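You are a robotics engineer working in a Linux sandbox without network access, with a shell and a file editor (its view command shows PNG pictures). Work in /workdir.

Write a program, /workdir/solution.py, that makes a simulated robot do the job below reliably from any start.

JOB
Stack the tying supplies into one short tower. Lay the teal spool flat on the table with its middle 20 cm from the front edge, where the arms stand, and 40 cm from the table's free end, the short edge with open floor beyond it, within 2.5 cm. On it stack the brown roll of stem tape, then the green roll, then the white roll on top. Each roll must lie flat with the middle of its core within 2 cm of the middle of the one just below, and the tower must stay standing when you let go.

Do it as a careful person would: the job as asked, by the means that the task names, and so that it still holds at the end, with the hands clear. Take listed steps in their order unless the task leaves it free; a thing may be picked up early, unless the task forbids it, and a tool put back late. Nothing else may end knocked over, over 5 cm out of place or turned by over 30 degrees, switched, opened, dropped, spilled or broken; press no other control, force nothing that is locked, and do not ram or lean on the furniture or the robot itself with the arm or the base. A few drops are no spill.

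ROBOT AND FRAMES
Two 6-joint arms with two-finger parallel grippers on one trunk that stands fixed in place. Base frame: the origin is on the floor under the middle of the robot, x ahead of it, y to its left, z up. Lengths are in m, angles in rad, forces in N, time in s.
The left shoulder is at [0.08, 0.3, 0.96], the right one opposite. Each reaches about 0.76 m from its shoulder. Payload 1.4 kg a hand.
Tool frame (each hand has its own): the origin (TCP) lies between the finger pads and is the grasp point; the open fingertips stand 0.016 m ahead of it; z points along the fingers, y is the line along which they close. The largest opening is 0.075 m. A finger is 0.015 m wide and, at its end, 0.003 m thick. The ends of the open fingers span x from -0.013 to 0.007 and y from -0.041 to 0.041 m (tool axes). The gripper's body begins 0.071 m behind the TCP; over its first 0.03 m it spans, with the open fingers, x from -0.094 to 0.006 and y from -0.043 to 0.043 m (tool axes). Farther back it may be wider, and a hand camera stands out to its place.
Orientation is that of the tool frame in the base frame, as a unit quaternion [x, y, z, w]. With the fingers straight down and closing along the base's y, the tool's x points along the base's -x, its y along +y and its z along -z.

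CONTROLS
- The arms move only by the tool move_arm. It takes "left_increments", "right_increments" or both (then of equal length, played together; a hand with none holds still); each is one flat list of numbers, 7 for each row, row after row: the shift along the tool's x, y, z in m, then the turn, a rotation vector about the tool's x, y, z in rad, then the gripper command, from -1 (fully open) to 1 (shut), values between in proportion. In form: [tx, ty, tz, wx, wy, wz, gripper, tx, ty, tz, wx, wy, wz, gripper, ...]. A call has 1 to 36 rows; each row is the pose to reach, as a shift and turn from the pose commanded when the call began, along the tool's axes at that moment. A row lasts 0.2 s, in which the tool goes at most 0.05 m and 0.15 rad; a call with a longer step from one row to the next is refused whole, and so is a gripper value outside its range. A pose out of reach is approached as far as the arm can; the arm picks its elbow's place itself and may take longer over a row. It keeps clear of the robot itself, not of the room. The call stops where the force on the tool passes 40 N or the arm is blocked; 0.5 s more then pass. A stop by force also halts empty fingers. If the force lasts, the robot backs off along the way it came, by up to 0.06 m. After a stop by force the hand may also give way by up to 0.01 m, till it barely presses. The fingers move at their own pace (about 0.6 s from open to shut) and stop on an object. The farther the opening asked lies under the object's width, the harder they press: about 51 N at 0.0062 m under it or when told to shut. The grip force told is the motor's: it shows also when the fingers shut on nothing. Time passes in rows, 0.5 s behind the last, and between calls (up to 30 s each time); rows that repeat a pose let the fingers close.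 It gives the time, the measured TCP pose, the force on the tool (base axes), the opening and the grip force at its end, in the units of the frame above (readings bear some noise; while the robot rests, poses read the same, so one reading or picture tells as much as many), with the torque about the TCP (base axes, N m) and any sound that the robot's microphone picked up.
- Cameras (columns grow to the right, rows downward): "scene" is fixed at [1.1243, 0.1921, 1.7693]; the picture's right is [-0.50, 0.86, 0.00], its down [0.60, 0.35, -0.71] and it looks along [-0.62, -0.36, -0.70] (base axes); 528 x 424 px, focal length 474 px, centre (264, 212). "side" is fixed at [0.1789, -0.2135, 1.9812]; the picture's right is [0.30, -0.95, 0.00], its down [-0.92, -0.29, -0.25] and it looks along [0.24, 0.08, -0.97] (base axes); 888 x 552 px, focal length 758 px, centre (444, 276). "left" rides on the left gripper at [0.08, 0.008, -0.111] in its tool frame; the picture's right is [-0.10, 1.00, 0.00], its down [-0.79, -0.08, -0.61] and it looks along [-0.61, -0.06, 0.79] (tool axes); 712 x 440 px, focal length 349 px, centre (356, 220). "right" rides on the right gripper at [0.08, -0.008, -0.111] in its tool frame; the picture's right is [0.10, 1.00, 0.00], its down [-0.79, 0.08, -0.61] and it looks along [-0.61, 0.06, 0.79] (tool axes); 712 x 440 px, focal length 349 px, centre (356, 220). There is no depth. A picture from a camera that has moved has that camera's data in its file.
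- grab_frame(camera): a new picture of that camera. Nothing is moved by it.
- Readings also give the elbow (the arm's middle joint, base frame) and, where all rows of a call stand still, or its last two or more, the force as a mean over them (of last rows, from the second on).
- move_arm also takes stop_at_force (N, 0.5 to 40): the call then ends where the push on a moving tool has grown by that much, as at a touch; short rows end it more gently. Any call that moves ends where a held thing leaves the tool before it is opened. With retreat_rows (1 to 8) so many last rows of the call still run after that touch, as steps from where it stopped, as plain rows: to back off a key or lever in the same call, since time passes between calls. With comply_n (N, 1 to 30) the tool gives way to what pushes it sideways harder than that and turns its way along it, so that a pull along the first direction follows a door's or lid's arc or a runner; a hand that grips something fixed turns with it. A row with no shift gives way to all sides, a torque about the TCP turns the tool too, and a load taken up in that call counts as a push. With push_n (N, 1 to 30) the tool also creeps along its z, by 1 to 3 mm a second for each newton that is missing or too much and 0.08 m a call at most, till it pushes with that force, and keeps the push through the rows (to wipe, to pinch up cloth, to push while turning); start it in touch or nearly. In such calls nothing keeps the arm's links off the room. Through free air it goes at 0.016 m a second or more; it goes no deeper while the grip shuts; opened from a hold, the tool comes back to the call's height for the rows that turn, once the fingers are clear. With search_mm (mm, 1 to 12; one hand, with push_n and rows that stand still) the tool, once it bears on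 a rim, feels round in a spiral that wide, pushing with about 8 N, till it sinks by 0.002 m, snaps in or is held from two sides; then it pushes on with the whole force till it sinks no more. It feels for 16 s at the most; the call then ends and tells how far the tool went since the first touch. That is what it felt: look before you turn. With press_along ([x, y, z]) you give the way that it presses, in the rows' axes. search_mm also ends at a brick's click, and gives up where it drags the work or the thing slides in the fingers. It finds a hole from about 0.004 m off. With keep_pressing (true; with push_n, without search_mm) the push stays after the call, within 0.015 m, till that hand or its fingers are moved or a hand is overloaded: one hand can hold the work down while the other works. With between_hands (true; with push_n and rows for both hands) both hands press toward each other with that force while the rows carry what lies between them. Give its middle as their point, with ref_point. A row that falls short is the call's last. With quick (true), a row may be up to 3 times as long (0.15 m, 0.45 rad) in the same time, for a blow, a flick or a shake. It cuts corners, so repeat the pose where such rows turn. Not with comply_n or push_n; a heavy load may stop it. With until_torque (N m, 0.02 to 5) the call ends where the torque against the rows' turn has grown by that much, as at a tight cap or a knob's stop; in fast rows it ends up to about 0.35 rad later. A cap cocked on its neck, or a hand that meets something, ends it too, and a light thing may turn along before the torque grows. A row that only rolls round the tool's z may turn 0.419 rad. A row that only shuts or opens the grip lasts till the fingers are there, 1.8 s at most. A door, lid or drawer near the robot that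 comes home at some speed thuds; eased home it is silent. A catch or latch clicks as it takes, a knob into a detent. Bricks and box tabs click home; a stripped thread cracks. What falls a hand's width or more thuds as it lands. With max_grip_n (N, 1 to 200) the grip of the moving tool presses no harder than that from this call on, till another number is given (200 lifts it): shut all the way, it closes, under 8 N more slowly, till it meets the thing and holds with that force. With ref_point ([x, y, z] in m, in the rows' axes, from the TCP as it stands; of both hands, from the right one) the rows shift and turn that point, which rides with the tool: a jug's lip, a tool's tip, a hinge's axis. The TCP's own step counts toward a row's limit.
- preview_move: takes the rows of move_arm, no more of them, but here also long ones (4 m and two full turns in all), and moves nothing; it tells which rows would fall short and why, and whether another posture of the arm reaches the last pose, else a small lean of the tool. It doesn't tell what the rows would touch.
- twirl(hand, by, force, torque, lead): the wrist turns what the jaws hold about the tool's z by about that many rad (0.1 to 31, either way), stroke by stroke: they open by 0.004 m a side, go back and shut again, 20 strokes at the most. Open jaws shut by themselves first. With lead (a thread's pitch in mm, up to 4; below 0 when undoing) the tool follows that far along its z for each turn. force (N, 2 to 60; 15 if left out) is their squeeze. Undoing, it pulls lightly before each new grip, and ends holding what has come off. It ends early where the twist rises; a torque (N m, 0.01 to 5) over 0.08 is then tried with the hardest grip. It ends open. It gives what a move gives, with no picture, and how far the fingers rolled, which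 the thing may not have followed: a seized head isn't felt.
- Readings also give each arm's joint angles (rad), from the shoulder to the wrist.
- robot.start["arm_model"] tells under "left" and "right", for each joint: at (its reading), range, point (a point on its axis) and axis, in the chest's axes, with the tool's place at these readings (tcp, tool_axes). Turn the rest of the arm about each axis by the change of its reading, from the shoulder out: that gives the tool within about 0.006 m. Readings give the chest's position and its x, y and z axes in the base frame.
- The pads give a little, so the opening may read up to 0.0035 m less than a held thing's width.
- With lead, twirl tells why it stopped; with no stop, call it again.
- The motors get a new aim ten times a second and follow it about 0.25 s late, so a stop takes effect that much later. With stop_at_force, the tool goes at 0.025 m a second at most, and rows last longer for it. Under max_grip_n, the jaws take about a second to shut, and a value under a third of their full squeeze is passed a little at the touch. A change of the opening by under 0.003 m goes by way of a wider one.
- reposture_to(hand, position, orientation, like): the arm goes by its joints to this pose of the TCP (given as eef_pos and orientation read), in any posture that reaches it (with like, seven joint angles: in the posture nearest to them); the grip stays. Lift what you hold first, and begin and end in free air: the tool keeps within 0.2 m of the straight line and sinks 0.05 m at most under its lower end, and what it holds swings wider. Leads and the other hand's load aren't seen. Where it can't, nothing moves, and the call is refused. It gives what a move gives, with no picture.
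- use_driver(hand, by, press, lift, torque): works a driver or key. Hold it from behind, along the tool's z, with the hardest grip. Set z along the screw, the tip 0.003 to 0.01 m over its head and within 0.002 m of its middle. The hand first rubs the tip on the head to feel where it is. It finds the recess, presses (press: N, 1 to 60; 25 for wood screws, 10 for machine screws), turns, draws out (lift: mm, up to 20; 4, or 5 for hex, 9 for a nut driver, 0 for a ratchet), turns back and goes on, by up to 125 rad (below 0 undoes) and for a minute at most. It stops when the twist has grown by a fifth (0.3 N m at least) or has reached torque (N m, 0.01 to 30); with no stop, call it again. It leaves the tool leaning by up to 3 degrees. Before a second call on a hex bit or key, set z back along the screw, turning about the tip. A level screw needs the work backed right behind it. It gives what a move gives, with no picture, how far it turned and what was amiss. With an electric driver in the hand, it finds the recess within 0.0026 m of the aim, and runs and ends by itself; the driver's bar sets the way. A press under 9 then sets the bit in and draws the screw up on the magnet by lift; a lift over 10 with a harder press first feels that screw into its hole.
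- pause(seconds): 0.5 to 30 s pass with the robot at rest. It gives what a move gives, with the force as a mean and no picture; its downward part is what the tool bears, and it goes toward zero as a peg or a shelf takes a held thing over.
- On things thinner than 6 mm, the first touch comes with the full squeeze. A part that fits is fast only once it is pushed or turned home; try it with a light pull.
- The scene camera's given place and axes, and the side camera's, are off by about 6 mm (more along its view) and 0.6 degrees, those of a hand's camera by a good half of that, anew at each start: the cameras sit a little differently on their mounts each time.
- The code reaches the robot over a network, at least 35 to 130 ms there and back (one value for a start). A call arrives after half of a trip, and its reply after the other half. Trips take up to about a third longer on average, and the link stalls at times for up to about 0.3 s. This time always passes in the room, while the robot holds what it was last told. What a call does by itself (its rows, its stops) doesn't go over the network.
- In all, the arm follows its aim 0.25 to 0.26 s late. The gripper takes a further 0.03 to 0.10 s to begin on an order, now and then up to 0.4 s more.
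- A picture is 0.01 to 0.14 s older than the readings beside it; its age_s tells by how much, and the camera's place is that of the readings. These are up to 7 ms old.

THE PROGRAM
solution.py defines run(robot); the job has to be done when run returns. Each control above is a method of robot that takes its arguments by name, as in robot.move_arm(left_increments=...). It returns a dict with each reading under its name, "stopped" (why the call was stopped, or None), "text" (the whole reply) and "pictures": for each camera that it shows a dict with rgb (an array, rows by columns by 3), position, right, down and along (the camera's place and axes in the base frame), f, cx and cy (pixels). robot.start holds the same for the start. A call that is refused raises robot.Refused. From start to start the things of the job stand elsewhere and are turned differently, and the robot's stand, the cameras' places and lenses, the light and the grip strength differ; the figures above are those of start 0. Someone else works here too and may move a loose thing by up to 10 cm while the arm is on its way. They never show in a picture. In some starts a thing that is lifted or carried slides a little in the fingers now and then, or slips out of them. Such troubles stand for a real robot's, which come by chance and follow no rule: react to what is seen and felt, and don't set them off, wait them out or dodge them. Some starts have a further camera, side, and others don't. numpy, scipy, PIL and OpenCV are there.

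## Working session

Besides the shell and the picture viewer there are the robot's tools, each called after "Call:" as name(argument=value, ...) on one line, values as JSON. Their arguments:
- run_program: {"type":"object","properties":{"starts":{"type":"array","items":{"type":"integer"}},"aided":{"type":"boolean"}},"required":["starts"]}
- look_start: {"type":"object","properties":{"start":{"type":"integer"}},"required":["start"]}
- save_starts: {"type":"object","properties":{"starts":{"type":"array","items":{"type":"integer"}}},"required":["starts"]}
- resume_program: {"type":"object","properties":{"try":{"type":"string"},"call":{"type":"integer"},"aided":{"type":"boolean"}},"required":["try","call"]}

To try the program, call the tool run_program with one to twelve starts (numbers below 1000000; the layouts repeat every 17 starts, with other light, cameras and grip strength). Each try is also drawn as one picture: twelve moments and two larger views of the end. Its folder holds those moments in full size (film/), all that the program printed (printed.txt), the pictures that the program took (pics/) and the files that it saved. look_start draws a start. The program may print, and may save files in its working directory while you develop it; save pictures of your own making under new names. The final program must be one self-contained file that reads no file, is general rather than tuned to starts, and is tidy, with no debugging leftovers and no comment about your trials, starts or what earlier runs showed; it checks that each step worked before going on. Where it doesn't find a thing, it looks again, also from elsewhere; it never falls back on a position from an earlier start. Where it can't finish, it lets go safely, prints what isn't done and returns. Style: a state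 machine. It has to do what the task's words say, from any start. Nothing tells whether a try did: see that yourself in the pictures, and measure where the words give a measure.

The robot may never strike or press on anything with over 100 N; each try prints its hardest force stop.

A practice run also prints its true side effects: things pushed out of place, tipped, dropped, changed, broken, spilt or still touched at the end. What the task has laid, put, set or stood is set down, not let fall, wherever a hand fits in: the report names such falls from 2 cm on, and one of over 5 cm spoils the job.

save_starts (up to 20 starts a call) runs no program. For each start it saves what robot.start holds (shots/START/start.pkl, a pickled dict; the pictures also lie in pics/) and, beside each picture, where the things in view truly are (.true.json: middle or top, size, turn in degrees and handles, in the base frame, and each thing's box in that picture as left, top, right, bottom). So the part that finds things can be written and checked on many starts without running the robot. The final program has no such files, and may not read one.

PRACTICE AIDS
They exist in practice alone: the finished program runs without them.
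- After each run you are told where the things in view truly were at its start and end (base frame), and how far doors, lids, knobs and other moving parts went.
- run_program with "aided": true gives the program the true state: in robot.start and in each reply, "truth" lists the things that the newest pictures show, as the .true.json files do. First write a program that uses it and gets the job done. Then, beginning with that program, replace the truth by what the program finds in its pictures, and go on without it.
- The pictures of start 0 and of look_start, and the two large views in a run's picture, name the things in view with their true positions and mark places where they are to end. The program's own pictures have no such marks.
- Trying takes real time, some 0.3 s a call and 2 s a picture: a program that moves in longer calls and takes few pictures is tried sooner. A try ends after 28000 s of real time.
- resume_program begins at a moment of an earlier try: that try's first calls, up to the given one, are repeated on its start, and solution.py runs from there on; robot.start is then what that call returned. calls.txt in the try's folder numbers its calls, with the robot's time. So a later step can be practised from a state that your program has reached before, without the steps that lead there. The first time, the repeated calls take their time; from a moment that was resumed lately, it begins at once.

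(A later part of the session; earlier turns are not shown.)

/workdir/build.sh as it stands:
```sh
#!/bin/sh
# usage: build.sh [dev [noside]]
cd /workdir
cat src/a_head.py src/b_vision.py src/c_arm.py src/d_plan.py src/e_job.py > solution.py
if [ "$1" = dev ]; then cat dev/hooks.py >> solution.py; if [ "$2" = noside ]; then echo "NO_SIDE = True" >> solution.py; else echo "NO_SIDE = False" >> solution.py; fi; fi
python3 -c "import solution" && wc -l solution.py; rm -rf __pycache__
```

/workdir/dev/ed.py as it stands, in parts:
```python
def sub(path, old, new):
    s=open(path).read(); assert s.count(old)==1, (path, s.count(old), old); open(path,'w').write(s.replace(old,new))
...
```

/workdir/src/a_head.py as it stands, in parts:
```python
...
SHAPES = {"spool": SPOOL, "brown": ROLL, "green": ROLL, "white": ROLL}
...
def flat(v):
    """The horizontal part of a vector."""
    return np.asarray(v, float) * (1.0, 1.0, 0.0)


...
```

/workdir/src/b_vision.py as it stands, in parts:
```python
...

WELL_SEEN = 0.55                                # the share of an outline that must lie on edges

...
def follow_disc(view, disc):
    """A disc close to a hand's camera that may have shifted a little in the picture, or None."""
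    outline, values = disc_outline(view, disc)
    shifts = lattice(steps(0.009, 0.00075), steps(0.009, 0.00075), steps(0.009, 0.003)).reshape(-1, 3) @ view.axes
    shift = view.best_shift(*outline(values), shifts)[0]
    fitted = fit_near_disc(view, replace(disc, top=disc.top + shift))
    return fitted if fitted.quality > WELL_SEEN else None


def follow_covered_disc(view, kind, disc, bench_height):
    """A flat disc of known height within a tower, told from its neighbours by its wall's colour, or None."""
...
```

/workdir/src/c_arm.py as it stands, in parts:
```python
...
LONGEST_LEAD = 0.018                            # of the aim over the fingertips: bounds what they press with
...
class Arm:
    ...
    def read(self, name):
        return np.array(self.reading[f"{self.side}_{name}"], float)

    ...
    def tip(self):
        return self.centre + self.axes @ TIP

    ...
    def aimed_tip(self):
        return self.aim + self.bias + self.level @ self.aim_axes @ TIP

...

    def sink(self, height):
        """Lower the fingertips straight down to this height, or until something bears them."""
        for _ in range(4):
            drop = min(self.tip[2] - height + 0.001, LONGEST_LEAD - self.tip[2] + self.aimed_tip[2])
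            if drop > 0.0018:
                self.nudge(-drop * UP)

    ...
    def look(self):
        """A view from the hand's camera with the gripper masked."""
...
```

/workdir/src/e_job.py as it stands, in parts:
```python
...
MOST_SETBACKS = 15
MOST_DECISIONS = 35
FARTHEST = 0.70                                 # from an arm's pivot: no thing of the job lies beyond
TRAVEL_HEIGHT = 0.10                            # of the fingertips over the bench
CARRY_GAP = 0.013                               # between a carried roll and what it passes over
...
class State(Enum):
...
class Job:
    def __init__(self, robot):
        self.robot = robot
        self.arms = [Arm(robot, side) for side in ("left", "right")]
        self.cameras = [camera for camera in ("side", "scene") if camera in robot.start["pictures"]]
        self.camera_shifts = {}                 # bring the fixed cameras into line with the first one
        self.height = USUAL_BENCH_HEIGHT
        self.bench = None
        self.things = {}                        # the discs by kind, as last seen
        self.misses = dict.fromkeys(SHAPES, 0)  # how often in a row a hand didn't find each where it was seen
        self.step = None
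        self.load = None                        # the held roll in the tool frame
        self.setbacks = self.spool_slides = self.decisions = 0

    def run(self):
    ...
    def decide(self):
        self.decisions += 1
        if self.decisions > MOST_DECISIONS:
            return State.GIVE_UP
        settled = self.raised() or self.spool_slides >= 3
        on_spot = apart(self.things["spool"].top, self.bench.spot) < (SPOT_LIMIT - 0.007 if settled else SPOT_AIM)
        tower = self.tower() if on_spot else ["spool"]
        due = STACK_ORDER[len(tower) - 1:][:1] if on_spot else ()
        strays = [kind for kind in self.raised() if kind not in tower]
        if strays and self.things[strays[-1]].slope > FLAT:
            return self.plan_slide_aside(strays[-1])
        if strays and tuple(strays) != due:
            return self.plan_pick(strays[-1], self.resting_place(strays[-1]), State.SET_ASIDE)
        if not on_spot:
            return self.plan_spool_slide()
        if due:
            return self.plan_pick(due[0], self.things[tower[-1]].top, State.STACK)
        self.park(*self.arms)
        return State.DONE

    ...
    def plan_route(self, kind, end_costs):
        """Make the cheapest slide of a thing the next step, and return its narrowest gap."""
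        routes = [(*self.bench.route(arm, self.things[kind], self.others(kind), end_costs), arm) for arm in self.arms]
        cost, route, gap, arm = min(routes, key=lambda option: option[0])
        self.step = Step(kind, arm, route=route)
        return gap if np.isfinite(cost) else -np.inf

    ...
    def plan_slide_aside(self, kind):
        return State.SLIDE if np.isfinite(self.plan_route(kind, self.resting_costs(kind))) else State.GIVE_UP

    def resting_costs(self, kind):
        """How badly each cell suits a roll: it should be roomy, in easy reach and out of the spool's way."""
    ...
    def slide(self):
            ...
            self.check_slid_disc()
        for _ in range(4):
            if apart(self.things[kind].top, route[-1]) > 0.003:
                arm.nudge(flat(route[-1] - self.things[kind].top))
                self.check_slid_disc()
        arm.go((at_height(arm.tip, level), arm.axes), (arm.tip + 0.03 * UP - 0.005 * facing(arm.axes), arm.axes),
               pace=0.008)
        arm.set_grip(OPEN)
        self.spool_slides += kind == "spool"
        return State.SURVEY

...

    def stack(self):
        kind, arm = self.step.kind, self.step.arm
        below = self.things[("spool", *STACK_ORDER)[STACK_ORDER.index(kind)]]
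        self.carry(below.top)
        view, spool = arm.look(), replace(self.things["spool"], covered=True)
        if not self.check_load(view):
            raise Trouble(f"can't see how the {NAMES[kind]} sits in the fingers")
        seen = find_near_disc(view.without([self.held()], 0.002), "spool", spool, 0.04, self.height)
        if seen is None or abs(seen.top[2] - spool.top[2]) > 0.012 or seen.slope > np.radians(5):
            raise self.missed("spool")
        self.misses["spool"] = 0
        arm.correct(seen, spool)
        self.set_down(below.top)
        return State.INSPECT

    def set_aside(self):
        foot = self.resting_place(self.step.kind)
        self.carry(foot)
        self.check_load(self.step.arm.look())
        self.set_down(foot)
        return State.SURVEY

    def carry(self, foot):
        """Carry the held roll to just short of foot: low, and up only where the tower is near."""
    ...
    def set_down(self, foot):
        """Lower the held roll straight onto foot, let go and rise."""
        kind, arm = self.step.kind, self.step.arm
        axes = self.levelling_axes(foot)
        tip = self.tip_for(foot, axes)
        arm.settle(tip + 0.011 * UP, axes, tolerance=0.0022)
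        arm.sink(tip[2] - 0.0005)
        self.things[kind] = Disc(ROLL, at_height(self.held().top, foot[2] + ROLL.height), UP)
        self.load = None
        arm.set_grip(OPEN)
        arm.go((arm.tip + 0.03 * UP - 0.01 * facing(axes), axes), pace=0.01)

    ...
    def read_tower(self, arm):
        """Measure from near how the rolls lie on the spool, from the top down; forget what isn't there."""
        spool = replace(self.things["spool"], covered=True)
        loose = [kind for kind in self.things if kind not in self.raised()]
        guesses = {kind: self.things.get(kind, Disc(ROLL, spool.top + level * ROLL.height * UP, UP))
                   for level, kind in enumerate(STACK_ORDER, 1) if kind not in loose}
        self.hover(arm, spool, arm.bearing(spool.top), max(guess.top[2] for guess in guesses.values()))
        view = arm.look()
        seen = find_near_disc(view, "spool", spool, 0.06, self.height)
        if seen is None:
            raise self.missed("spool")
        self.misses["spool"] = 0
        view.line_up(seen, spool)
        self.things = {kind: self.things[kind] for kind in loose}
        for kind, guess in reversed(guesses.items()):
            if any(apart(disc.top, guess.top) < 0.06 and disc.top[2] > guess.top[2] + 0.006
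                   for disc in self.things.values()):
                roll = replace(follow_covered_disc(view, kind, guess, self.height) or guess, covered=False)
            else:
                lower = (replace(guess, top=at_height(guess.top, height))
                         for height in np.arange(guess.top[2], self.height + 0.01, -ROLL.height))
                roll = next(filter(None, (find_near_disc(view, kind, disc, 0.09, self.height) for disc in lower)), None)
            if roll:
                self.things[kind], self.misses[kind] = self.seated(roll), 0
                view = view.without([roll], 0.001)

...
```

View /workdir/runs/014_start6/film.png

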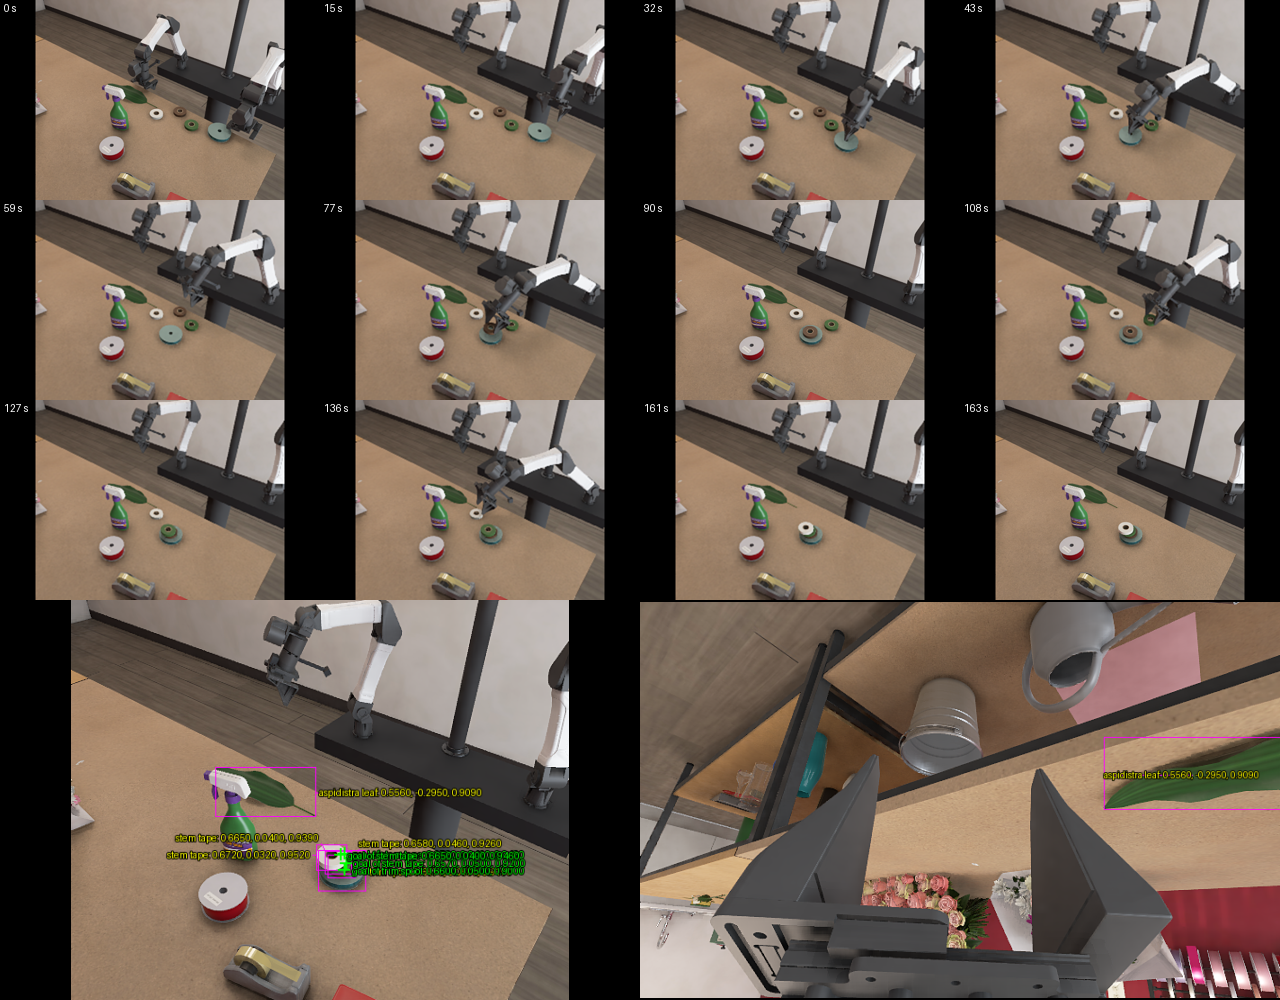

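```bash
cd /workdir && cat dev/ed.py && python3 - <<'EOF'
exec(open('/workdir/dev/ed.py').read())
sub(C, '''    def sink(self, height):
        """Lower the fingertips straight down to this height, or until something bears them."""
        for _ in range(4):
            drop = min(self.tip[2] - height + 0.001, LONGEST_LEAD - self.tip[2] + self.aimed_tip[2])''',
'''    def sink(self, height, lead=LONGEST_LEAD):
        """Lower the fingertips straight down to this height, or until something bears them."""
        for _ in range(4):
            drop = min(self.tip[2] - height + 0.001, lead - self.tip[2] + self.aimed_tip[2])''')
sub(E, "        arm.sink(tip[2] - 0.0005)\n", "        arm.sink(tip[2] - 0.0005, lead=0.011)\n")
sub(E, '''        self.carry(below.top)
        view, spool = arm.look(), replace(self.things["spool"], covered=True)
''', '''        spool = replace(self.things["spool"], covered=True)
        foot = below.top + 0.4 * flat(spool.top - below.top)
        self.carry(foot)
        view = arm.look()
''')
sub(E, '''        self.set_down(below.top)
        return State.INSPECT''', '''        self.set_down(foot)
        return State.INSPECT''')
sub(E, '''    def stack(self):
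''', '''    def stack(self):
        """Set the held roll on the one below, a little towards the spool's axis to keep the tower upright."""
''')
sub(E, "        self.setbacks = self.spool_slides = self.decisions = 0\n", "        self.slides = dict.fromkeys(SHAPES, 0)\n        self.setbacks = self.decisions = 0\n")
sub(E, "self.spool_slides >= 3", 'self.slides["spool"] >= 3')
sub(E, '        self.spool_slides += kind == "spool"\n', "        self.slides[kind] += 1\n")
sub(E, '''        return State.SLIDE if np.isfinite(self.plan_route(kind, self.resting_costs(kind))) else State.GIVE_UP
''', '''        possible = self.slides[kind] < MOST_SLIDES and np.isfinite(self.plan_route(kind, self.resting_costs(kind)))
        return State.SLIDE if possible else State.GIVE_UP
''')
sub(E, "MOST_DECISIONS = 35\n", "MOST_DECISIONS = 35\nMOST_SLIDES = 5                                 # of any one roll\n")
sub(B, '''    return fitted if fitted.quality > WELL_SEEN else None


def find_near_disc''', '''    return fitted if fitted.quality > CLEARLY_SEEN else None


def find_near_disc''')
sub(B, "WELL_SEEN = 0.55                                # the share of an outline that must lie on edges", "WELL_SEEN, CLEARLY_SEEN = 0.55, 0.75            # the share of an outline that must lie on edges")
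EOF
./build.sh dev
```

```text
def sub(path, old, new):
    s=open(path).read(); assert s.count(old)==1, (path, s.count(old), old); open(path,'w').write(s.replace(old,new))
def cut(path, a, b, new):
    s=open(path).read(); i=s.index(a); j=s.index(b,i) if b else len(s); open(path,'w').write(s[:i]+new+s[j:])
A,B,C,D,E=[f'/workdir/src/{n}.py' for n in('a_head','b_vision','c_arm','d_plan','e_job')]
1462 solution.py
```

Call:
run_program(starts=[2,3,4,5,7,8,9,10,11,12,13,15], aided=true)

```text
start 2: the program ran to its end; ended at 161 s after 142 calls; force stops 0; side effects: none; picture: runs/015_start2/film.png
truly, at the start (base frame, m): trim spool middle [0.55, 0.134, 0.91], turned 100.0 degrees; bouquet table top [0.63, 0.0, 0.9], turned -90.0 degrees; stem tape middle [0.422, -0.068, 0.906], turned -24.0 degrees; stem tape middle [0.43, 0.034, 0.906], turned -145.0 degrees; stem tape middle [0.618, -0.075, 0.906], turned -109.0 degrees; aspidistra leaf middle [0.487, -0.344, 0.909], turned -85.0 degrees; leaf shine spray middle [0.69, -0.229, 1.012], turned 110.0 degrees; leaf shine spray trigger middle [0.7, -0.258, 1.08], turned to -0.0 degrees (shut 0.0, open 20.0)
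truly, at the end (base frame, m): trim spool middle [0.563, 0.05, 0.91], turned 96.0 degrees; bouquet table top [0.63, 0.0, 0.9], turned -90.0 degrees; stem tape middle [0.563, 0.049, 0.926], turned -6.0 degrees; stem tape middle [0.564, 0.05, 0.939], turned -136.0 degrees; stem tape middle [0.566, 0.052, 0.952], turned -97.0 degrees; aspidistra leaf middle [0.487, -0.344, 0.909], turned -85.0 degrees
truly, parts that move: leaf shine spray trigger turns from 0 (shut) to 20 (open) degrees: -0 at the start, -0 to -0 on the way, -0 at the end
Done: the tower stands on its spot.

start 3: the program ran to its end; ended at 170 s after 151 calls; force stops 0; side effects: none; picture: runs/015_start3/film.png
truly, at the start (base frame, m): trim spool middle [0.47, 0.207, 0.91], turned -90.0 degrees; bouquet table top [0.63, -0.05, 0.9], turned -90.0 degrees; stem tape middle [0.437, -0.01, 0.906], turned 72.0 degrees; stem tape middle [0.458, 0.085, 0.906], turned 174.0 degrees; stem tape middle [0.52, -0.103, 0.906], turned -90.0 degrees; aspidistra leaf middle [0.487, -0.308, 0.909], turned -85.0 degrees; leaf shine spray middle [0.69, -0.193, 1.012], turned 110.0 degrees; leaf shine spray trigger middle [0.7, -0.222, 1.08], turned to -0.0 degrees (shut 0.0, open 20.0)
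truly, at the end (base frame, m): trim spool middle [0.56, 0.004, 0.91], turned -112.0 degrees; bouquet table top [0.63, -0.05, 0.9], turned -90.0 degrees; stem tape middle [0.56, 0.004, 0.926], turned 81.0 degrees; stem tape middle [0.56, 0.005, 0.939], turned 175.0 degrees; stem tape middle [0.561, 0.006, 0.952], turned -82.0 degrees; aspidistra leaf middle [0.487, -0.308, 0.909], turned -85.0 degrees
truly, parts that move: leaf shine spray trigger turns from 0 (shut) to 20 (open) degrees: -0 at the start, -0 to -0 on the way, -0 at the end
Done: the tower stands on its spot.

start 4: the program ran to its end; ended at 170 s after 144 calls; force stops 0; side effects: none; picture: runs/015_start4/film.png
truly, at the start (base frame, m): trim spool middle [0.449, 0.249, 0.91], turned 89.0 degrees; bouquet table top [0.63, 0.0, 0.9], turned -90.0 degrees; stem tape middle [0.428, 0.01, 0.906], turned 115.0 degrees; stem tape middle [0.417, 0.118, 0.906], turned 47.0 degrees; stem tape middle [0.52, -0.047, 0.906], turned -90.0 degrees; aspidistra leaf middle [0.487, -0.252, 0.909], turned -85.0 degrees; leaf shine spray middle [0.69, -0.137, 1.012], turned 110.0 degrees
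truly, at the end (base frame, m): trim spool middle [0.557, 0.051, 0.91], turned 70.0 degrees; bouquet table top [0.63, 0.0, 0.9], turned -90.0 degrees; stem tape middle [0.557, 0.05, 0.926], turned 127.0 degrees; stem tape middle [0.561, 0.048, 0.939], turned 48.0 degrees; stem tape middle [0.563, 0.049, 0.952], turned -84.0 degrees; aspidistra leaf middle [0.487, -0.252, 0.909], turned -85.0 degrees
truly, parts that move: leaf shine spray trigger turns from 0 (shut) to 20 (open) degrees: -0 at the start, -0 to -0 on the way, -0 at the end
Done: the tower stands on its spot.

start 5: the program ran to its end; ended at 160 s after 142 calls; force stops 0; side effects: none; picture: runs/015_start5/film.png
truly, at the start (base frame, m): trim spool middle [0.462, 0.096, 0.91], turned -89.0 degrees; bouquet table top [0.63, -0.1, 0.9], turned -90.0 degrees; stem tape middle [0.396, -0.12, 0.906], turned -90.0 degrees; stem tape middle [0.451, -0.017, 0.906], turned 171.0 degrees; stem tape middle [0.529, -0.153, 0.906], turned -3.0 degrees; aspidistra leaf middle [0.443, -0.395, 0.909], turned -85.0 degrees; leaf shine spray middle [0.646, -0.28, 1.012], turned 110.0 degrees; leaf shine spray trigger middle [0.656, -0.309, 1.08], turned to -0.0 degrees (shut 0.0, open 20.0)
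truly, at the end (base frame, m): trim spool middle [0.559, -0.055, 0.91], turned -111.0 degrees; bouquet table top [0.63, -0.1, 0.9], turned -90.0 degrees; stem tape middle [0.561, -0.054, 0.926], turned -92.0 degrees; stem tape middle [0.562, -0.052, 0.939], turned 161.0 degrees; stem tape middle [0.559, -0.054, 0.952], turned 2.0 degrees; aspidistra leaf middle [0.443, -0.395, 0.909], turned -85.0 degrees; leaf shine spray trigger middle [0.656, -0.309, 1.08], turned to -0.0 degrees (shut 0.0, open 20.0); leaf shine spray middle [0.646, -0.28, 1.012], turned 110.0 degrees
truly, parts that move: leaf shine spray trigger turns from 0 (shut) to 20 (open) degrees: -0 at the start, -0 to -0 on the way, -0 at the end
Done: the tower stands on its spot.

start 7: the program ran to its end; ended at 191 s after 165 calls; force stops 0; side effects: none; picture: runs/015_start7/film.png
truly, at the start (base frame, m): trim spool middle [0.47, 0.16, 0.91], turned -90.0 degrees; bouquet table top [0.63, -0.1, 0.9], turned -90.0 degrees; stem tape middle [0.451, -0.055, 0.906], turned 175.0 degrees; stem tape middle [0.452, 0.048, 0.906], turned 100.0 degrees; stem tape middle [0.52, -0.15, 0.906], turned -90.0 degrees; aspidistra leaf middle [0.487, -0.355, 0.909], turned -85.0 degrees; leaf shine spray middle [0.69, -0.24, 1.012], turned 110.0 degrees; leaf shine spray trigger middle [0.7, -0.269, 1.08], turned to -0.0 degrees (shut 0.0, open 20.0)
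truly, at the end (base frame, m): trim spool middle [0.558, -0.046, 0.91], turned -105.0 degrees; bouquet table top [0.63, -0.1, 0.9], turned -90.0 degrees; stem tape middle [0.559, -0.047, 0.926], turned 169.0 degrees; stem tape middle [0.561, -0.047, 0.939], turned 93.0 degrees; stem tape middle [0.562, -0.045, 0.952], turned -81.0 degrees; aspidistra leaf middle [0.487, -0.355, 0.909], turned -85.0 degrees
truly, parts that move: leaf shine spray trigger turns from 0 (shut) to 20 (open) degrees: -0 at the start, -0 to -0 on the way, -0 at the end
Setback in PICK: the green roll isn't where it was
Done: the tower stands on its spot.

start 8: the program ran to its end; ended at 160 s after 152 calls; force stops 0; side effects: none; picture: runs/015_start8/film.png
truly, at the start (base frame, m): trim spool middle [0.489, 0.134, 0.91], turned -138.0 degrees; bouquet table top [0.63, -0.05, 0.9], turned -90.0 degrees; stem tape middle [0.463, -0.136, 0.906], turned -111.0 degrees; stem tape middle [0.429, -0.01, 0.906], turned 154.0 degrees; stem tape middle [0.553, -0.123, 0.906], turned 94.0 degrees; aspidistra leaf middle [0.487, -0.381, 0.909], turned -85.0 degrees; leaf shine spray middle [0.69, -0.266, 1.012], turned 110.0 degrees; leaf shine spray trigger middle [0.7, -0.295, 1.08], turned to -0.0 degrees (shut 0.0, open 20.0)
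truly, at the end (base frame, m): trim spool middle [0.562, 0.007, 0.91], turned -147.0 degrees; bouquet table top [0.63, -0.05, 0.9], turned -90.0 degrees; stem tape middle [0.561, 0.008, 0.926], turned -102.0 degrees; stem tape middle [0.561, 0.008, 0.939], turned 147.0 degrees; stem tape middle [0.561, 0.01, 0.952], turned 106.0 degrees; aspidistra leaf middle [0.487, -0.381, 0.909], turned -85.0 degrees
truly, parts that move: leaf shine spray trigger turns from 0 (shut) to 20 (open) degrees: -0 at the start, -0 to -0 on the way, -0 at the end
Done: the tower stands on its spot.

start 9: the program ran to its end; ended at 167 s after 143 calls; force stops 0; side effects: none; picture: runs/015_start9/film.png
truly, at the start (base frame, m): trim spool middle [0.432, 0.09, 0.91], turned -178.0 degrees; bouquet table top [0.63, -0.1, 0.9], turned -90.0 degrees; stem tape middle [0.408, -0.144, 0.906], turned -4.0 degrees; stem tape middle [0.421, -0.045, 0.906], turned -117.0 degrees; stem tape middle [0.495, -0.152, 0.906], turned -82.0 degrees; aspidistra leaf middle [0.457, -0.395, 0.909], turned -85.0 degrees; leaf shine spray middle [0.661, -0.28, 1.012], turned 110.0 degrees; leaf shine spray trigger middle [0.671, -0.309, 1.08], turned to -0.0 degrees (shut 0.0, open 20.0)
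truly, at the end (base frame, m): trim spool middle [0.562, -0.048, 0.91], turned 169.0 degrees; bouquet table top [0.63, -0.1, 0.9], turned -90.0 degrees; stem tape middle [0.564, -0.048, 0.926], turned -2.0 degrees; stem tape middle [0.564, -0.046, 0.939], turned -126.0 degrees; stem tape middle [0.567, -0.046, 0.952], turned -75.0 degrees; aspidistra leaf middle [0.457, -0.395, 0.909], turned -85.0 degrees
truly, parts that move: leaf shine spray trigger turns from 0 (shut) to 20 (open) degrees: -0 at the start, -0 to -0 on the way, -0 at the end
Done: the tower stands on its spot.

start 10: the program ran to its end; ended at 178 s after 155 calls; force stops 0; side effects: none; picture: runs/015_start10/film.png
truly, at the start (base frame, m): trim spool middle [0.47, 0.148, 0.91], turned -90.0 degrees; bouquet table top [0.63, 0.0, 0.9], turned -90.0 degrees; stem tape middle [0.429, -0.085, 0.906], turned -68.0 degrees; stem tape middle [0.523, -0.048, 0.906], turned 177.0 degrees; stem tape middle [0.52, -0.162, 0.906], turned -90.0 degrees; aspidistra leaf middle [0.487, -0.367, 0.909], turned -85.0 degrees; leaf shine spray middle [0.69, -0.252, 1.012], turned 110.0 degrees; leaf shine spray trigger middle [0.7, -0.281, 1.08], turned to -0.0 degrees (shut 0.0, open 20.0)
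truly, at the end (base frame, m): trim spool middle [0.561, 0.057, 0.91], turned -94.0 degrees; bouquet table top [0.63, 0.0, 0.9], turned -90.0 degrees; stem tape middle [0.563, 0.058, 0.926], turned -48.0 degrees; stem tape middle [0.564, 0.059, 0.939], turned -172.0 degrees; stem tape middle [0.568, 0.06, 0.952], turned -55.0 degrees; aspidistra leaf middle [0.487, -0.367, 0.909], turned -85.0 degrees
truly, parts that move: leaf shine spray trigger turns from 0 (shut) to 20 (open) degrees: -0 at the start, -0 to -0 on the way, -0 at the end
Setback in PICK: the white roll isn't where it was
Done: the tower stands on its spot.

start 11: the program ran to its end; ended at 168 s after 148 calls; force stops 0; side effects: none; picture: runs/015_start11/film.png
truly, at the start (base frame, m): trim spool middle [0.376, 0.158, 0.91], turned -93.0 degrees; bouquet table top [0.58, -0.05, 0.9], turned -90.0 degrees; stem tape middle [0.37, -0.064, 0.906], turned -26.0 degrees; stem tape middle [0.406, 0.05, 0.906], turned 97.0 degrees; stem tape middle [0.47, -0.103, 0.906], turned -90.0 degrees; aspidistra leaf middle [0.437, -0.308, 0.909], turned -85.0 degrees
truly, at the end (base frame, m): trim spool middle [0.509, 0.001, 0.91], turned -111.0 degrees; bouquet table top [0.58, -0.05, 0.9], turned -90.0 degrees; stem tape middle [0.511, 0.001, 0.926], turned -29.0 degrees; stem tape middle [0.511, 0.001, 0.939], turned 99.0 degrees; stem tape middle [0.514, 0.002, 0.952], turned -82.0 degrees; aspidistra leaf middle [0.437, -0.308, 0.909], turned -85.0 degrees
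truly, parts that move: leaf shine spray trigger turns from 0 (shut) to 20 (open) degrees: -0 at the start, -0 to -0 on the way, -0 at the end
Done: the tower stands on its spot.

start 12: the program ran to its end; ended at 178 s after 149 calls; force stops 0; side effects: none; picture: runs/015_start12/film.png
truly, at the start (base frame, m): trim spool middle [0.47, 0.159, 0.91], turned -90.0 degrees; bouquet table top [0.63, 0.0, 0.9], turned -90.0 degrees; stem tape middle [0.425, -0.08, 0.906], turned 31.0 degrees; stem tape middle [0.446, 0.035, 0.906], turned -45.0 degrees; stem tape middle [0.547, -0.094, 0.906], turned 160.0 degrees; aspidistra leaf middle [0.487, -0.356, 0.909], turned -85.0 degrees; leaf shine spray middle [0.69, -0.241, 1.012], turned 110.0 degrees; leaf shine spray trigger middle [0.7, -0.27, 1.08], turned to -0.0 degrees (shut 0.0, open 20.0)
truly, at the end (base frame, m): trim spool middle [0.562, 0.052, 0.91], turned -97.0 degrees; bouquet table top [0.63, 0.0, 0.9], turned -90.0 degrees; stem tape middle [0.562, 0.049, 0.926], turned 50.0 degrees; stem tape middle [0.566, 0.048, 0.939], turned -38.0 degrees; stem tape middle [0.569, 0.049, 0.952], turned 174.0 degrees; aspidistra leaf middle [0.487, -0.356, 0.909], turned -85.0 degrees
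truly, parts that move: leaf shine spray trigger turns from 0 (shut) to 20 (open) degrees: -0 at the start, -0 to -0 on the way, -0 at the end
Setback in PICK: the white roll isn't where it was
Done: the tower stands on its spot.

start 13: the program ran to its end; ended at 186 s after 147 calls; force stops 0; side effects: none; picture: runs/015_start13/film.png
truly, at the start (base frame, m): trim spool middle [0.452, 0.221, 0.91], turned -90.0 degrees; bouquet table top [0.63, 0.0, 0.9], turned -90.0 degrees; stem tape middle [0.438, -0.009, 0.906], turned -179.0 degrees; stem tape middle [0.432, 0.11, 0.906], turned -145.0 degrees; stem tape middle [0.479, -0.09, 0.906], turned -90.0 degrees; aspidistra leaf middle [0.446, -0.295, 0.909], turned -85.0 degrees; leaf shine spray middle [0.649, -0.18, 1.012], turned 110.0 degrees; leaf shine spray trigger middle [0.659, -0.209, 1.08], turned to -0.0 degrees (shut 0.0, open 20.0)
truly, at the end (base frame, m): trim spool middle [0.56, 0.049, 0.91], turned -104.0 degrees; bouquet table top [0.63, 0.0, 0.9], turned -90.0 degrees; stem tape middle [0.561, 0.049, 0.926], turned -161.0 degrees; stem tape middle [0.562, 0.048, 0.939], turned -144.0 degrees; stem tape middle [0.566, 0.046, 0.952], turned -74.0 degrees; aspidistra leaf middle [0.446, -0.295, 0.909], turned -85.0 degrees
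truly, parts that move: leaf shine spray trigger turns from 0 (shut) to 20 (open) degrees: -0 at the start, -0 to -0 on the way, -0 at the end
Setback in PICK: the brown roll isn't where it was
Done: the tower stands on its spot.

start 15: the program ran to its end; ended at 170 s after 143 calls; force stops 0; side effects: none; picture: runs/015_start15/film.png
truly, at the start (base frame, m): trim spool middle [0.484, 0.131, 0.91], turned 175.0 degrees; bouquet table top [0.63, -0.1, 0.9], turned -90.0 degrees; stem tape middle [0.431, -0.114, 0.906], turned -73.0 degrees; stem tape middle [0.427, -0.01, 0.906], turned 136.0 degrees; stem tape middle [0.52, -0.156, 0.906], turned -90.0 degrees; aspidistra leaf middle [0.487, -0.361, 0.909], turned -85.0 degrees; leaf shine spray middle [0.69, -0.246, 1.012], turned 110.0 degrees; leaf shine spray trigger middle [0.7, -0.275, 1.08], turned to -0.0 degrees (shut 0.0, open 20.0)
truly, at the end (base frame, m): trim spool middle [0.562, -0.047, 0.91], turned 163.0 degrees; bouquet table top [0.63, -0.1, 0.9], turned -90.0 degrees; stem tape middle [0.563, -0.048, 0.926], turned -73.0 degrees; stem tape middle [0.565, -0.048, 0.939], turned 124.0 degrees; stem tape middle [0.566, -0.048, 0.952], turned -81.0 degrees; aspidistra leaf middle [0.487, -0.361, 0.909], turned -85.0 degrees
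truly, parts that move: leaf shine spray trigger turns from 0 (shut) to 20 (open) degrees: -0 at the start, -0 to -0 on the way, -0 at the end
Done: the tower stands on its spot.
```

```bash
cd /workdir && cp -r src src_v2 && ./build.sh dev noside
```

```text
1462 solution.py
```

Call:
run_program(starts=[204,205,206,207,208,209,210,211,215,220], aided=true)

```text
start 204: the program ran to its end; ended at 165 s after 141 calls; force stops 0; side effects: none; picture: runs/016_start204/film.png
truly, at the start (base frame, m): trim spool middle [0.467, 0.115, 0.91], turned -16.0 degrees; bouquet table top [0.63, -0.1, 0.9], turned -90.0 degrees; stem tape middle [0.417, -0.154, 0.906], turned 16.0 degrees; stem tape middle [0.408, -0.019, 0.906], turned 93.0 degrees; stem tape middle [0.513, -0.162, 0.906], turned 95.0 degrees; aspidistra leaf middle [0.449, -0.395, 0.909], turned -85.0 degrees; leaf shine spray middle [0.652, -0.28, 1.012], turned 110.0 degrees; leaf shine spray trigger middle [0.662, -0.309, 1.08], turned to -0.0 degrees (shut 0.0, open 20.0)
truly, at the end (base frame, m): trim spool middle [0.558, -0.051, 0.91], turned -33.0 degrees; bouquet table top [0.63, -0.1, 0.9], turned -90.0 degrees; stem tape middle [0.557, -0.051, 0.926], turned 20.0 degrees; stem tape middle [0.559, -0.051, 0.939], turned 81.0 degrees; stem tape middle [0.561, -0.05, 0.952], turned 105.0 degrees; aspidistra leaf middle [0.449, -0.395, 0.909], turned -85.0 degrees; leaf shine spray trigger middle [0.662, -0.309, 1.08], turned to -0.0 degrees (shut 0.0, open 20.0); leaf shine spray middle [0.652, -0.28, 1.012], turned 110.0 degrees
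truly, parts that move: leaf shine spray trigger turns from 0 (shut) to 20 (open) degrees: -0 at the start, -0 to -0 on the way, -0 at the end
Done: the tower stands on its spot.

start 205: the program ran to its end; ended at 196 s after 163 calls; force stops 0; side effects: none; picture: runs/016_start205/film.png
truly, at the start (base frame, m): trim spool middle [0.47, 0.157, 0.91], turned -90.0 degrees; bouquet table top [0.63, -0.1, 0.9], turned -90.0 degrees; stem tape middle [0.414, -0.04, 0.906], turned -144.0 degrees; stem tape middle [0.528, 0.048, 0.906], turned 95.0 degrees; stem tape middle [0.52, -0.153, 0.906], turned -90.0 degrees; aspidistra leaf middle [0.487, -0.358, 0.909], turned -85.0 degrees; leaf shine spray middle [0.69, -0.243, 1.012], turned 110.0 degrees; leaf shine spray trigger middle [0.7, -0.272, 1.08], turned to -0.0 degrees (shut 0.0, open 20.0)
truly, at the end (base frame, m): trim spool middle [0.561, -0.043, 0.91], turned -114.0 degrees; bouquet table top [0.63, -0.1, 0.9], turned -90.0 degrees; stem tape middle [0.561, -0.043, 0.926], turned -153.0 degrees; stem tape middle [0.562, -0.042, 0.939], turned 90.0 degrees; stem tape middle [0.562, -0.043, 0.952], turned -83.0 degrees; aspidistra leaf middle [0.487, -0.358, 0.909], turned -85.0 degrees
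truly, parts that move: leaf shine spray trigger turns from 0 (shut) to 20 (open) degrees: -0 at the start, -0 to -0 on the way, -0 at the end
Setback in PICK: the white roll isn't where it was
Done: the tower stands on its spot.

start 206: the program ran to its end; ended at 227 s after 198 calls; force stops 0; side effects: none; picture: runs/016_start206/film.png
truly, at the start (base frame, m): trim spool middle [0.55, 0.134, 0.91], turned 100.0 degrees; bouquet table top [0.63, 0.0, 0.9], turned -90.0 degrees; stem tape middle [0.422, -0.068, 0.906], turned -24.0 degrees; stem tape middle [0.43, 0.034, 0.906], turned -145.0 degrees; stem tape middle [0.618, -0.075, 0.906], turned -109.0 degrees; aspidistra leaf middle [0.487, -0.344, 0.909], turned -85.0 degrees; leaf shine spray middle [0.69, -0.229, 1.012], turned 110.0 degrees; leaf shine spray trigger middle [0.7, -0.258, 1.08], turned to -0.0 degrees (shut 0.0, open 20.0)
truly, at the end (base frame, m): trim spool middle [0.557, 0.055, 0.91], turned 98.0 degrees; bouquet table top [0.63, 0.0, 0.9], turned -90.0 degrees; stem tape middle [0.556, 0.052, 0.926], turned -6.0 degrees; stem tape middle [0.556, 0.055, 0.939], turned -149.0 degrees; stem tape middle [0.56, 0.054, 0.952], turned -96.0 degrees; aspidistra leaf middle [0.487, -0.344, 0.909], turned -85.0 degrees
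truly, parts that move: leaf shine spray trigger turns from 0 (shut) to 20 (open) degrees: -0 at the start, -0 to -0 on the way, -0 at the end
Setback in STACK: the left arm fell short: stopped in row 5 (left hand): the held thing left the tool; the commanded pose is now the measured one
Setback in SET_ASIDE: the green roll has slipped out
Setback in SLIDE: the green roll didn't follow the fingertips
Done: the tower stands on its spot.

start 207: the program ran to its end; ended at 168 s after 150 calls; force stops 0; side effects: none; picture: runs/016_start207/film.png
truly, at the start (base frame, m): trim spool middle [0.47, 0.207, 0.91], turned -90.0 degrees; bouquet table top [0.63, -0.05, 0.9], turned -90.0 degrees; stem tape middle [0.437, -0.01, 0.906], turned 72.0 degrees; stem tape middle [0.458, 0.085, 0.906], turned 174.0 degrees; stem tape middle [0.52, -0.103, 0.906], turned -90.0 degrees; aspidistra leaf middle [0.487, -0.308, 0.909], turned -85.0 degrees; leaf shine spray middle [0.69, -0.193, 1.012], turned 110.0 degrees; leaf shine spray trigger middle [0.7, -0.222, 1.08], turned to -0.0 degrees (shut 0.0, open 20.0)
truly, at the end (base frame, m): trim spool middle [0.56, 0.007, 0.91], turned -109.0 degrees; bouquet table top [0.63, -0.05, 0.9], turned -90.0 degrees; stem tape middle [0.561, 0.01, 0.926], turned 82.0 degrees; stem tape middle [0.563, 0.008, 0.939], turned 172.0 degrees; stem tape middle [0.563, 0.01, 0.952], turned -81.0 degrees; aspidistra leaf middle [0.487, -0.308, 0.909], turned -85.0 degrees
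truly, parts that move: leaf shine spray trigger turns from 0 (shut) to 20 (open) degrees: -0 at the start, -0 to -0 on the way, -0 at the end
Done: the tower stands on its spot.

start 208: the program ran to its end; ended at 190 s after 161 calls; force stops 0; side effects: none; picture: runs/016_start208/film.png
truly, at the start (base frame, m): trim spool middle [0.449, 0.249, 0.91], turned 89.0 degrees; bouquet table top [0.63, 0.0, 0.9], turned -90.0 degrees; stem tape middle [0.428, 0.01, 0.906], turned 115.0 degrees; stem tape middle [0.417, 0.118, 0.906], turned 47.0 degrees; stem tape middle [0.52, -0.047, 0.906], turned -90.0 degrees; aspidistra leaf middle [0.487, -0.252, 0.909], turned -85.0 degrees; leaf shine spray middle [0.69, -0.137, 1.012], turned 110.0 degrees
truly, at the end (base frame, m): trim spool middle [0.563, 0.056, 0.91], turned 70.0 degrees; bouquet table top [0.63, 0.0, 0.9], turned -90.0 degrees; stem tape middle [0.564, 0.053, 0.926], turned 127.0 degrees; stem tape middle [0.566, 0.052, 0.939], turned 48.0 degrees; stem tape middle [0.566, 0.05, 0.952], turned -89.0 degrees; aspidistra leaf middle [0.487, -0.252, 0.909], turned -85.0 degrees
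truly, parts that move: leaf shine spray trigger turns from 0 (shut) to 20 (open) degrees: -0 at the start, -0 to -0 on the way, -0 at the end
Setback in SLIDE: the spool isn't where it was
Done: the tower stands on its spot.

start 209: the program ran to its end; ended at 172 s after 146 calls; force stops 0; side effects: none; picture: runs/016_start209/film.png
truly, at the start (base frame, m): trim spool middle [0.462, 0.096, 0.91], turned -89.0 degrees; bouquet table top [0.63, -0.1, 0.9], turned -90.0 degrees; stem tape middle [0.396, -0.12, 0.906], turned -90.0 degrees; stem tape middle [0.451, -0.017, 0.906], turned 171.0 degrees; stem tape middle [0.529, -0.153, 0.906], turned -3.0 degrees; aspidistra leaf middle [0.443, -0.395, 0.909], turned -85.0 degrees; leaf shine spray middle [0.646, -0.28, 1.012], turned 110.0 degrees; leaf shine spray trigger middle [0.656, -0.309, 1.08], turned to -0.0 degrees (shut 0.0, open 20.0)
truly, at the end (base frame, m): trim spool middle [0.574, -0.039, 0.91], turned -93.0 degrees; bouquet table top [0.63, -0.1, 0.9], turned -90.0 degrees; stem tape middle [0.574, -0.038, 0.926], turned -91.0 degrees; stem tape middle [0.577, -0.036, 0.939], turned 162.0 degrees; stem tape middle [0.577, -0.035, 0.952], turned 7.0 degrees; aspidistra leaf middle [0.443, -0.395, 0.909], turned -85.0 degrees; leaf shine spray trigger middle [0.656, -0.309, 1.08], turned to -0.0 degrees (shut 0.0, open 20.0); leaf shine spray middle [0.646, -0.28, 1.012], turned 110.0 degrees
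truly, parts that move: leaf shine spray trigger turns from 0 (shut) to 20 (open) degrees: -0 at the start, -0 to -0 on the way, -0 at the end
Done: the tower stands on its spot.

start 210: the program ran to its end; ended at 171 s after 155 calls; force stops 0; side effects: none; picture: runs/016_start210/film.png
truly, at the start (base frame, m): trim spool middle [0.506, 0.213, 0.91], turned -4.0 degrees; bouquet table top [0.73, 0.0, 0.9], turned -90.0 degrees; stem tape middle [0.501, -0.008, 0.906], turned -158.0 degrees; stem tape middle [0.545, 0.088, 0.906], turned 82.0 degrees; stem tape middle [0.589, -0.09, 0.906], turned -90.0 degrees; aspidistra leaf middle [0.556, -0.295, 0.909], turned -85.0 degrees; leaf shine spray middle [0.759, -0.18, 1.012], turned 110.0 degrees; leaf shine spray trigger middle [0.769, -0.209, 1.08], turned to -0.0 degrees (shut 0.0, open 20.0)
truly, at the end (base frame, m): trim spool middle [0.653, 0.043, 0.91], turned -12.0 degrees; bouquet table top [0.73, 0.0, 0.9], turned -90.0 degrees; stem tape middle [0.656, 0.041, 0.926], turned -148.0 degrees; stem tape middle [0.66, 0.038, 0.939], turned 81.0 degrees; stem tape middle [0.666, 0.034, 0.952], turned -78.0 degrees; aspidistra leaf middle [0.556, -0.295, 0.909], turned -85.0 degrees
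truly, parts that move: leaf shine spray trigger turns from 0 (shut) to 20 (open) degrees: -0 at the start, -0 to -0 on the way, -0 at the end
Done: the tower stands on its spot.

start 211: the program ran to its end; ended at 173 s after 148 calls; force stops 0; side effects: none; picture: runs/016_start211/film.png
truly, at the start (base frame, m): trim spool middle [0.47, 0.16, 0.91], turned -90.0 degrees; bouquet table top [0.63, -0.1, 0.9], turned -90.0 degrees; stem tape middle [0.451, -0.055, 0.906], turned 175.0 degrees; stem tape middle [0.452, 0.048, 0.906], turned 100.0 degrees; stem tape middle [0.52, -0.15, 0.906], turned -90.0 degrees; aspidistra leaf middle [0.487, -0.355, 0.909], turned -85.0 degrees; leaf shine spray middle [0.69, -0.24, 1.012], turned 110.0 degrees; leaf shine spray trigger middle [0.7, -0.269, 1.08], turned to -0.0 degrees (shut 0.0, open 20.0)
truly, at the end (base frame, m): trim spool middle [0.56, -0.046, 0.91], turned -98.0 degrees; bouquet table top [0.63, -0.1, 0.9], turned -90.0 degrees; stem tape middle [0.56, -0.046, 0.926], turned 169.0 degrees; stem tape middle [0.562, -0.045, 0.939], turned 85.0 degrees; stem tape middle [0.564, -0.045, 0.952], turned -81.0 degrees; aspidistra leaf middle [0.487, -0.355, 0.909], turned -85.0 degrees
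truly, parts that move: leaf shine spray trigger turns from 0 (shut) to 20 (open) degrees: -0 at the start, -0 to -0 on the way, -0 at the end
Done: the tower stands on its spot.

start 215: the program ran to its end; ended at 167 s after 141 calls; force stops 0; side effects: none; picture: runs/016_start215/film.png
truly, at the start (base frame, m): trim spool middle [0.376, 0.158, 0.91], turned -93.0 degrees; bouquet table top [0.58, -0.05, 0.9], turned -90.0 degrees; stem tape middle [0.37, -0.064, 0.906], turned -26.0 degrees; stem tape middle [0.406, 0.05, 0.906], turned 97.0 degrees; stem tape middle [0.47, -0.103, 0.906], turned -90.0 degrees; aspidistra leaf middle [0.437, -0.308, 0.909], turned -85.0 degrees
truly, at the end (base frame, m): trim spool middle [0.504, -0.004, 0.91], turned -107.0 degrees; bouquet table top [0.58, -0.05, 0.9], turned -90.0 degrees; stem tape middle [0.505, -0.003, 0.926], turned -29.0 degrees; stem tape middle [0.506, -0.001, 0.939], turned 98.0 degrees; stem tape middle [0.508, -0.002, 0.952], turned -84.0 degrees; aspidistra leaf middle [0.437, -0.308, 0.909], turned -85.0 degrees
truly, parts that move: leaf shine spray trigger turns from 0 (shut) to 20 (open) degrees: -0 at the start, -0 to -0 on the way, -0 at the end
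Done: the tower stands on its spot.

start 220: the program ran to its end; ended at 170 s after 141 calls; force stops 0; side effects: none; picture: runs/016_start220/film.png
truly, at the start (base frame, m): trim spool middle [0.477, 0.162, 0.91], turned 87.0 degrees; bouquet table top [0.63, -0.1, 0.9], turned -90.0 degrees; stem tape middle [0.403, -0.126, 0.906], turned 20.0 degrees; stem tape middle [0.435, 0.04, 0.906], turned -42.0 degrees; stem tape middle [0.52, -0.156, 0.906], turned -90.0 degrees; aspidistra leaf middle [0.487, -0.361, 0.909], turned -85.0 degrees; leaf shine spray middle [0.69, -0.246, 1.012], turned 110.0 degrees; leaf shine spray trigger middle [0.7, -0.275, 1.08], turned to -0.0 degrees (shut 0.0, open 20.0)
truly, at the end (base frame, m): trim spool middle [0.56, -0.047, 0.91], turned 73.0 degrees; bouquet table top [0.63, -0.1, 0.9], turned -90.0 degrees; stem tape middle [0.56, -0.047, 0.926], turned 15.0 degrees; stem tape middle [0.563, -0.046, 0.939], turned -57.0 degrees; stem tape middle [0.565, -0.049, 0.952], turned -81.0 degrees; aspidistra leaf middle [0.487, -0.361, 0.909], turned -85.0 degrees
truly, parts that move: leaf shine spray trigger turns from 0 (shut) to 20 (open) degrees: -0 at the start, -0 to -0 on the way, -0 at the end
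Done: the tower stands on its spot.
```

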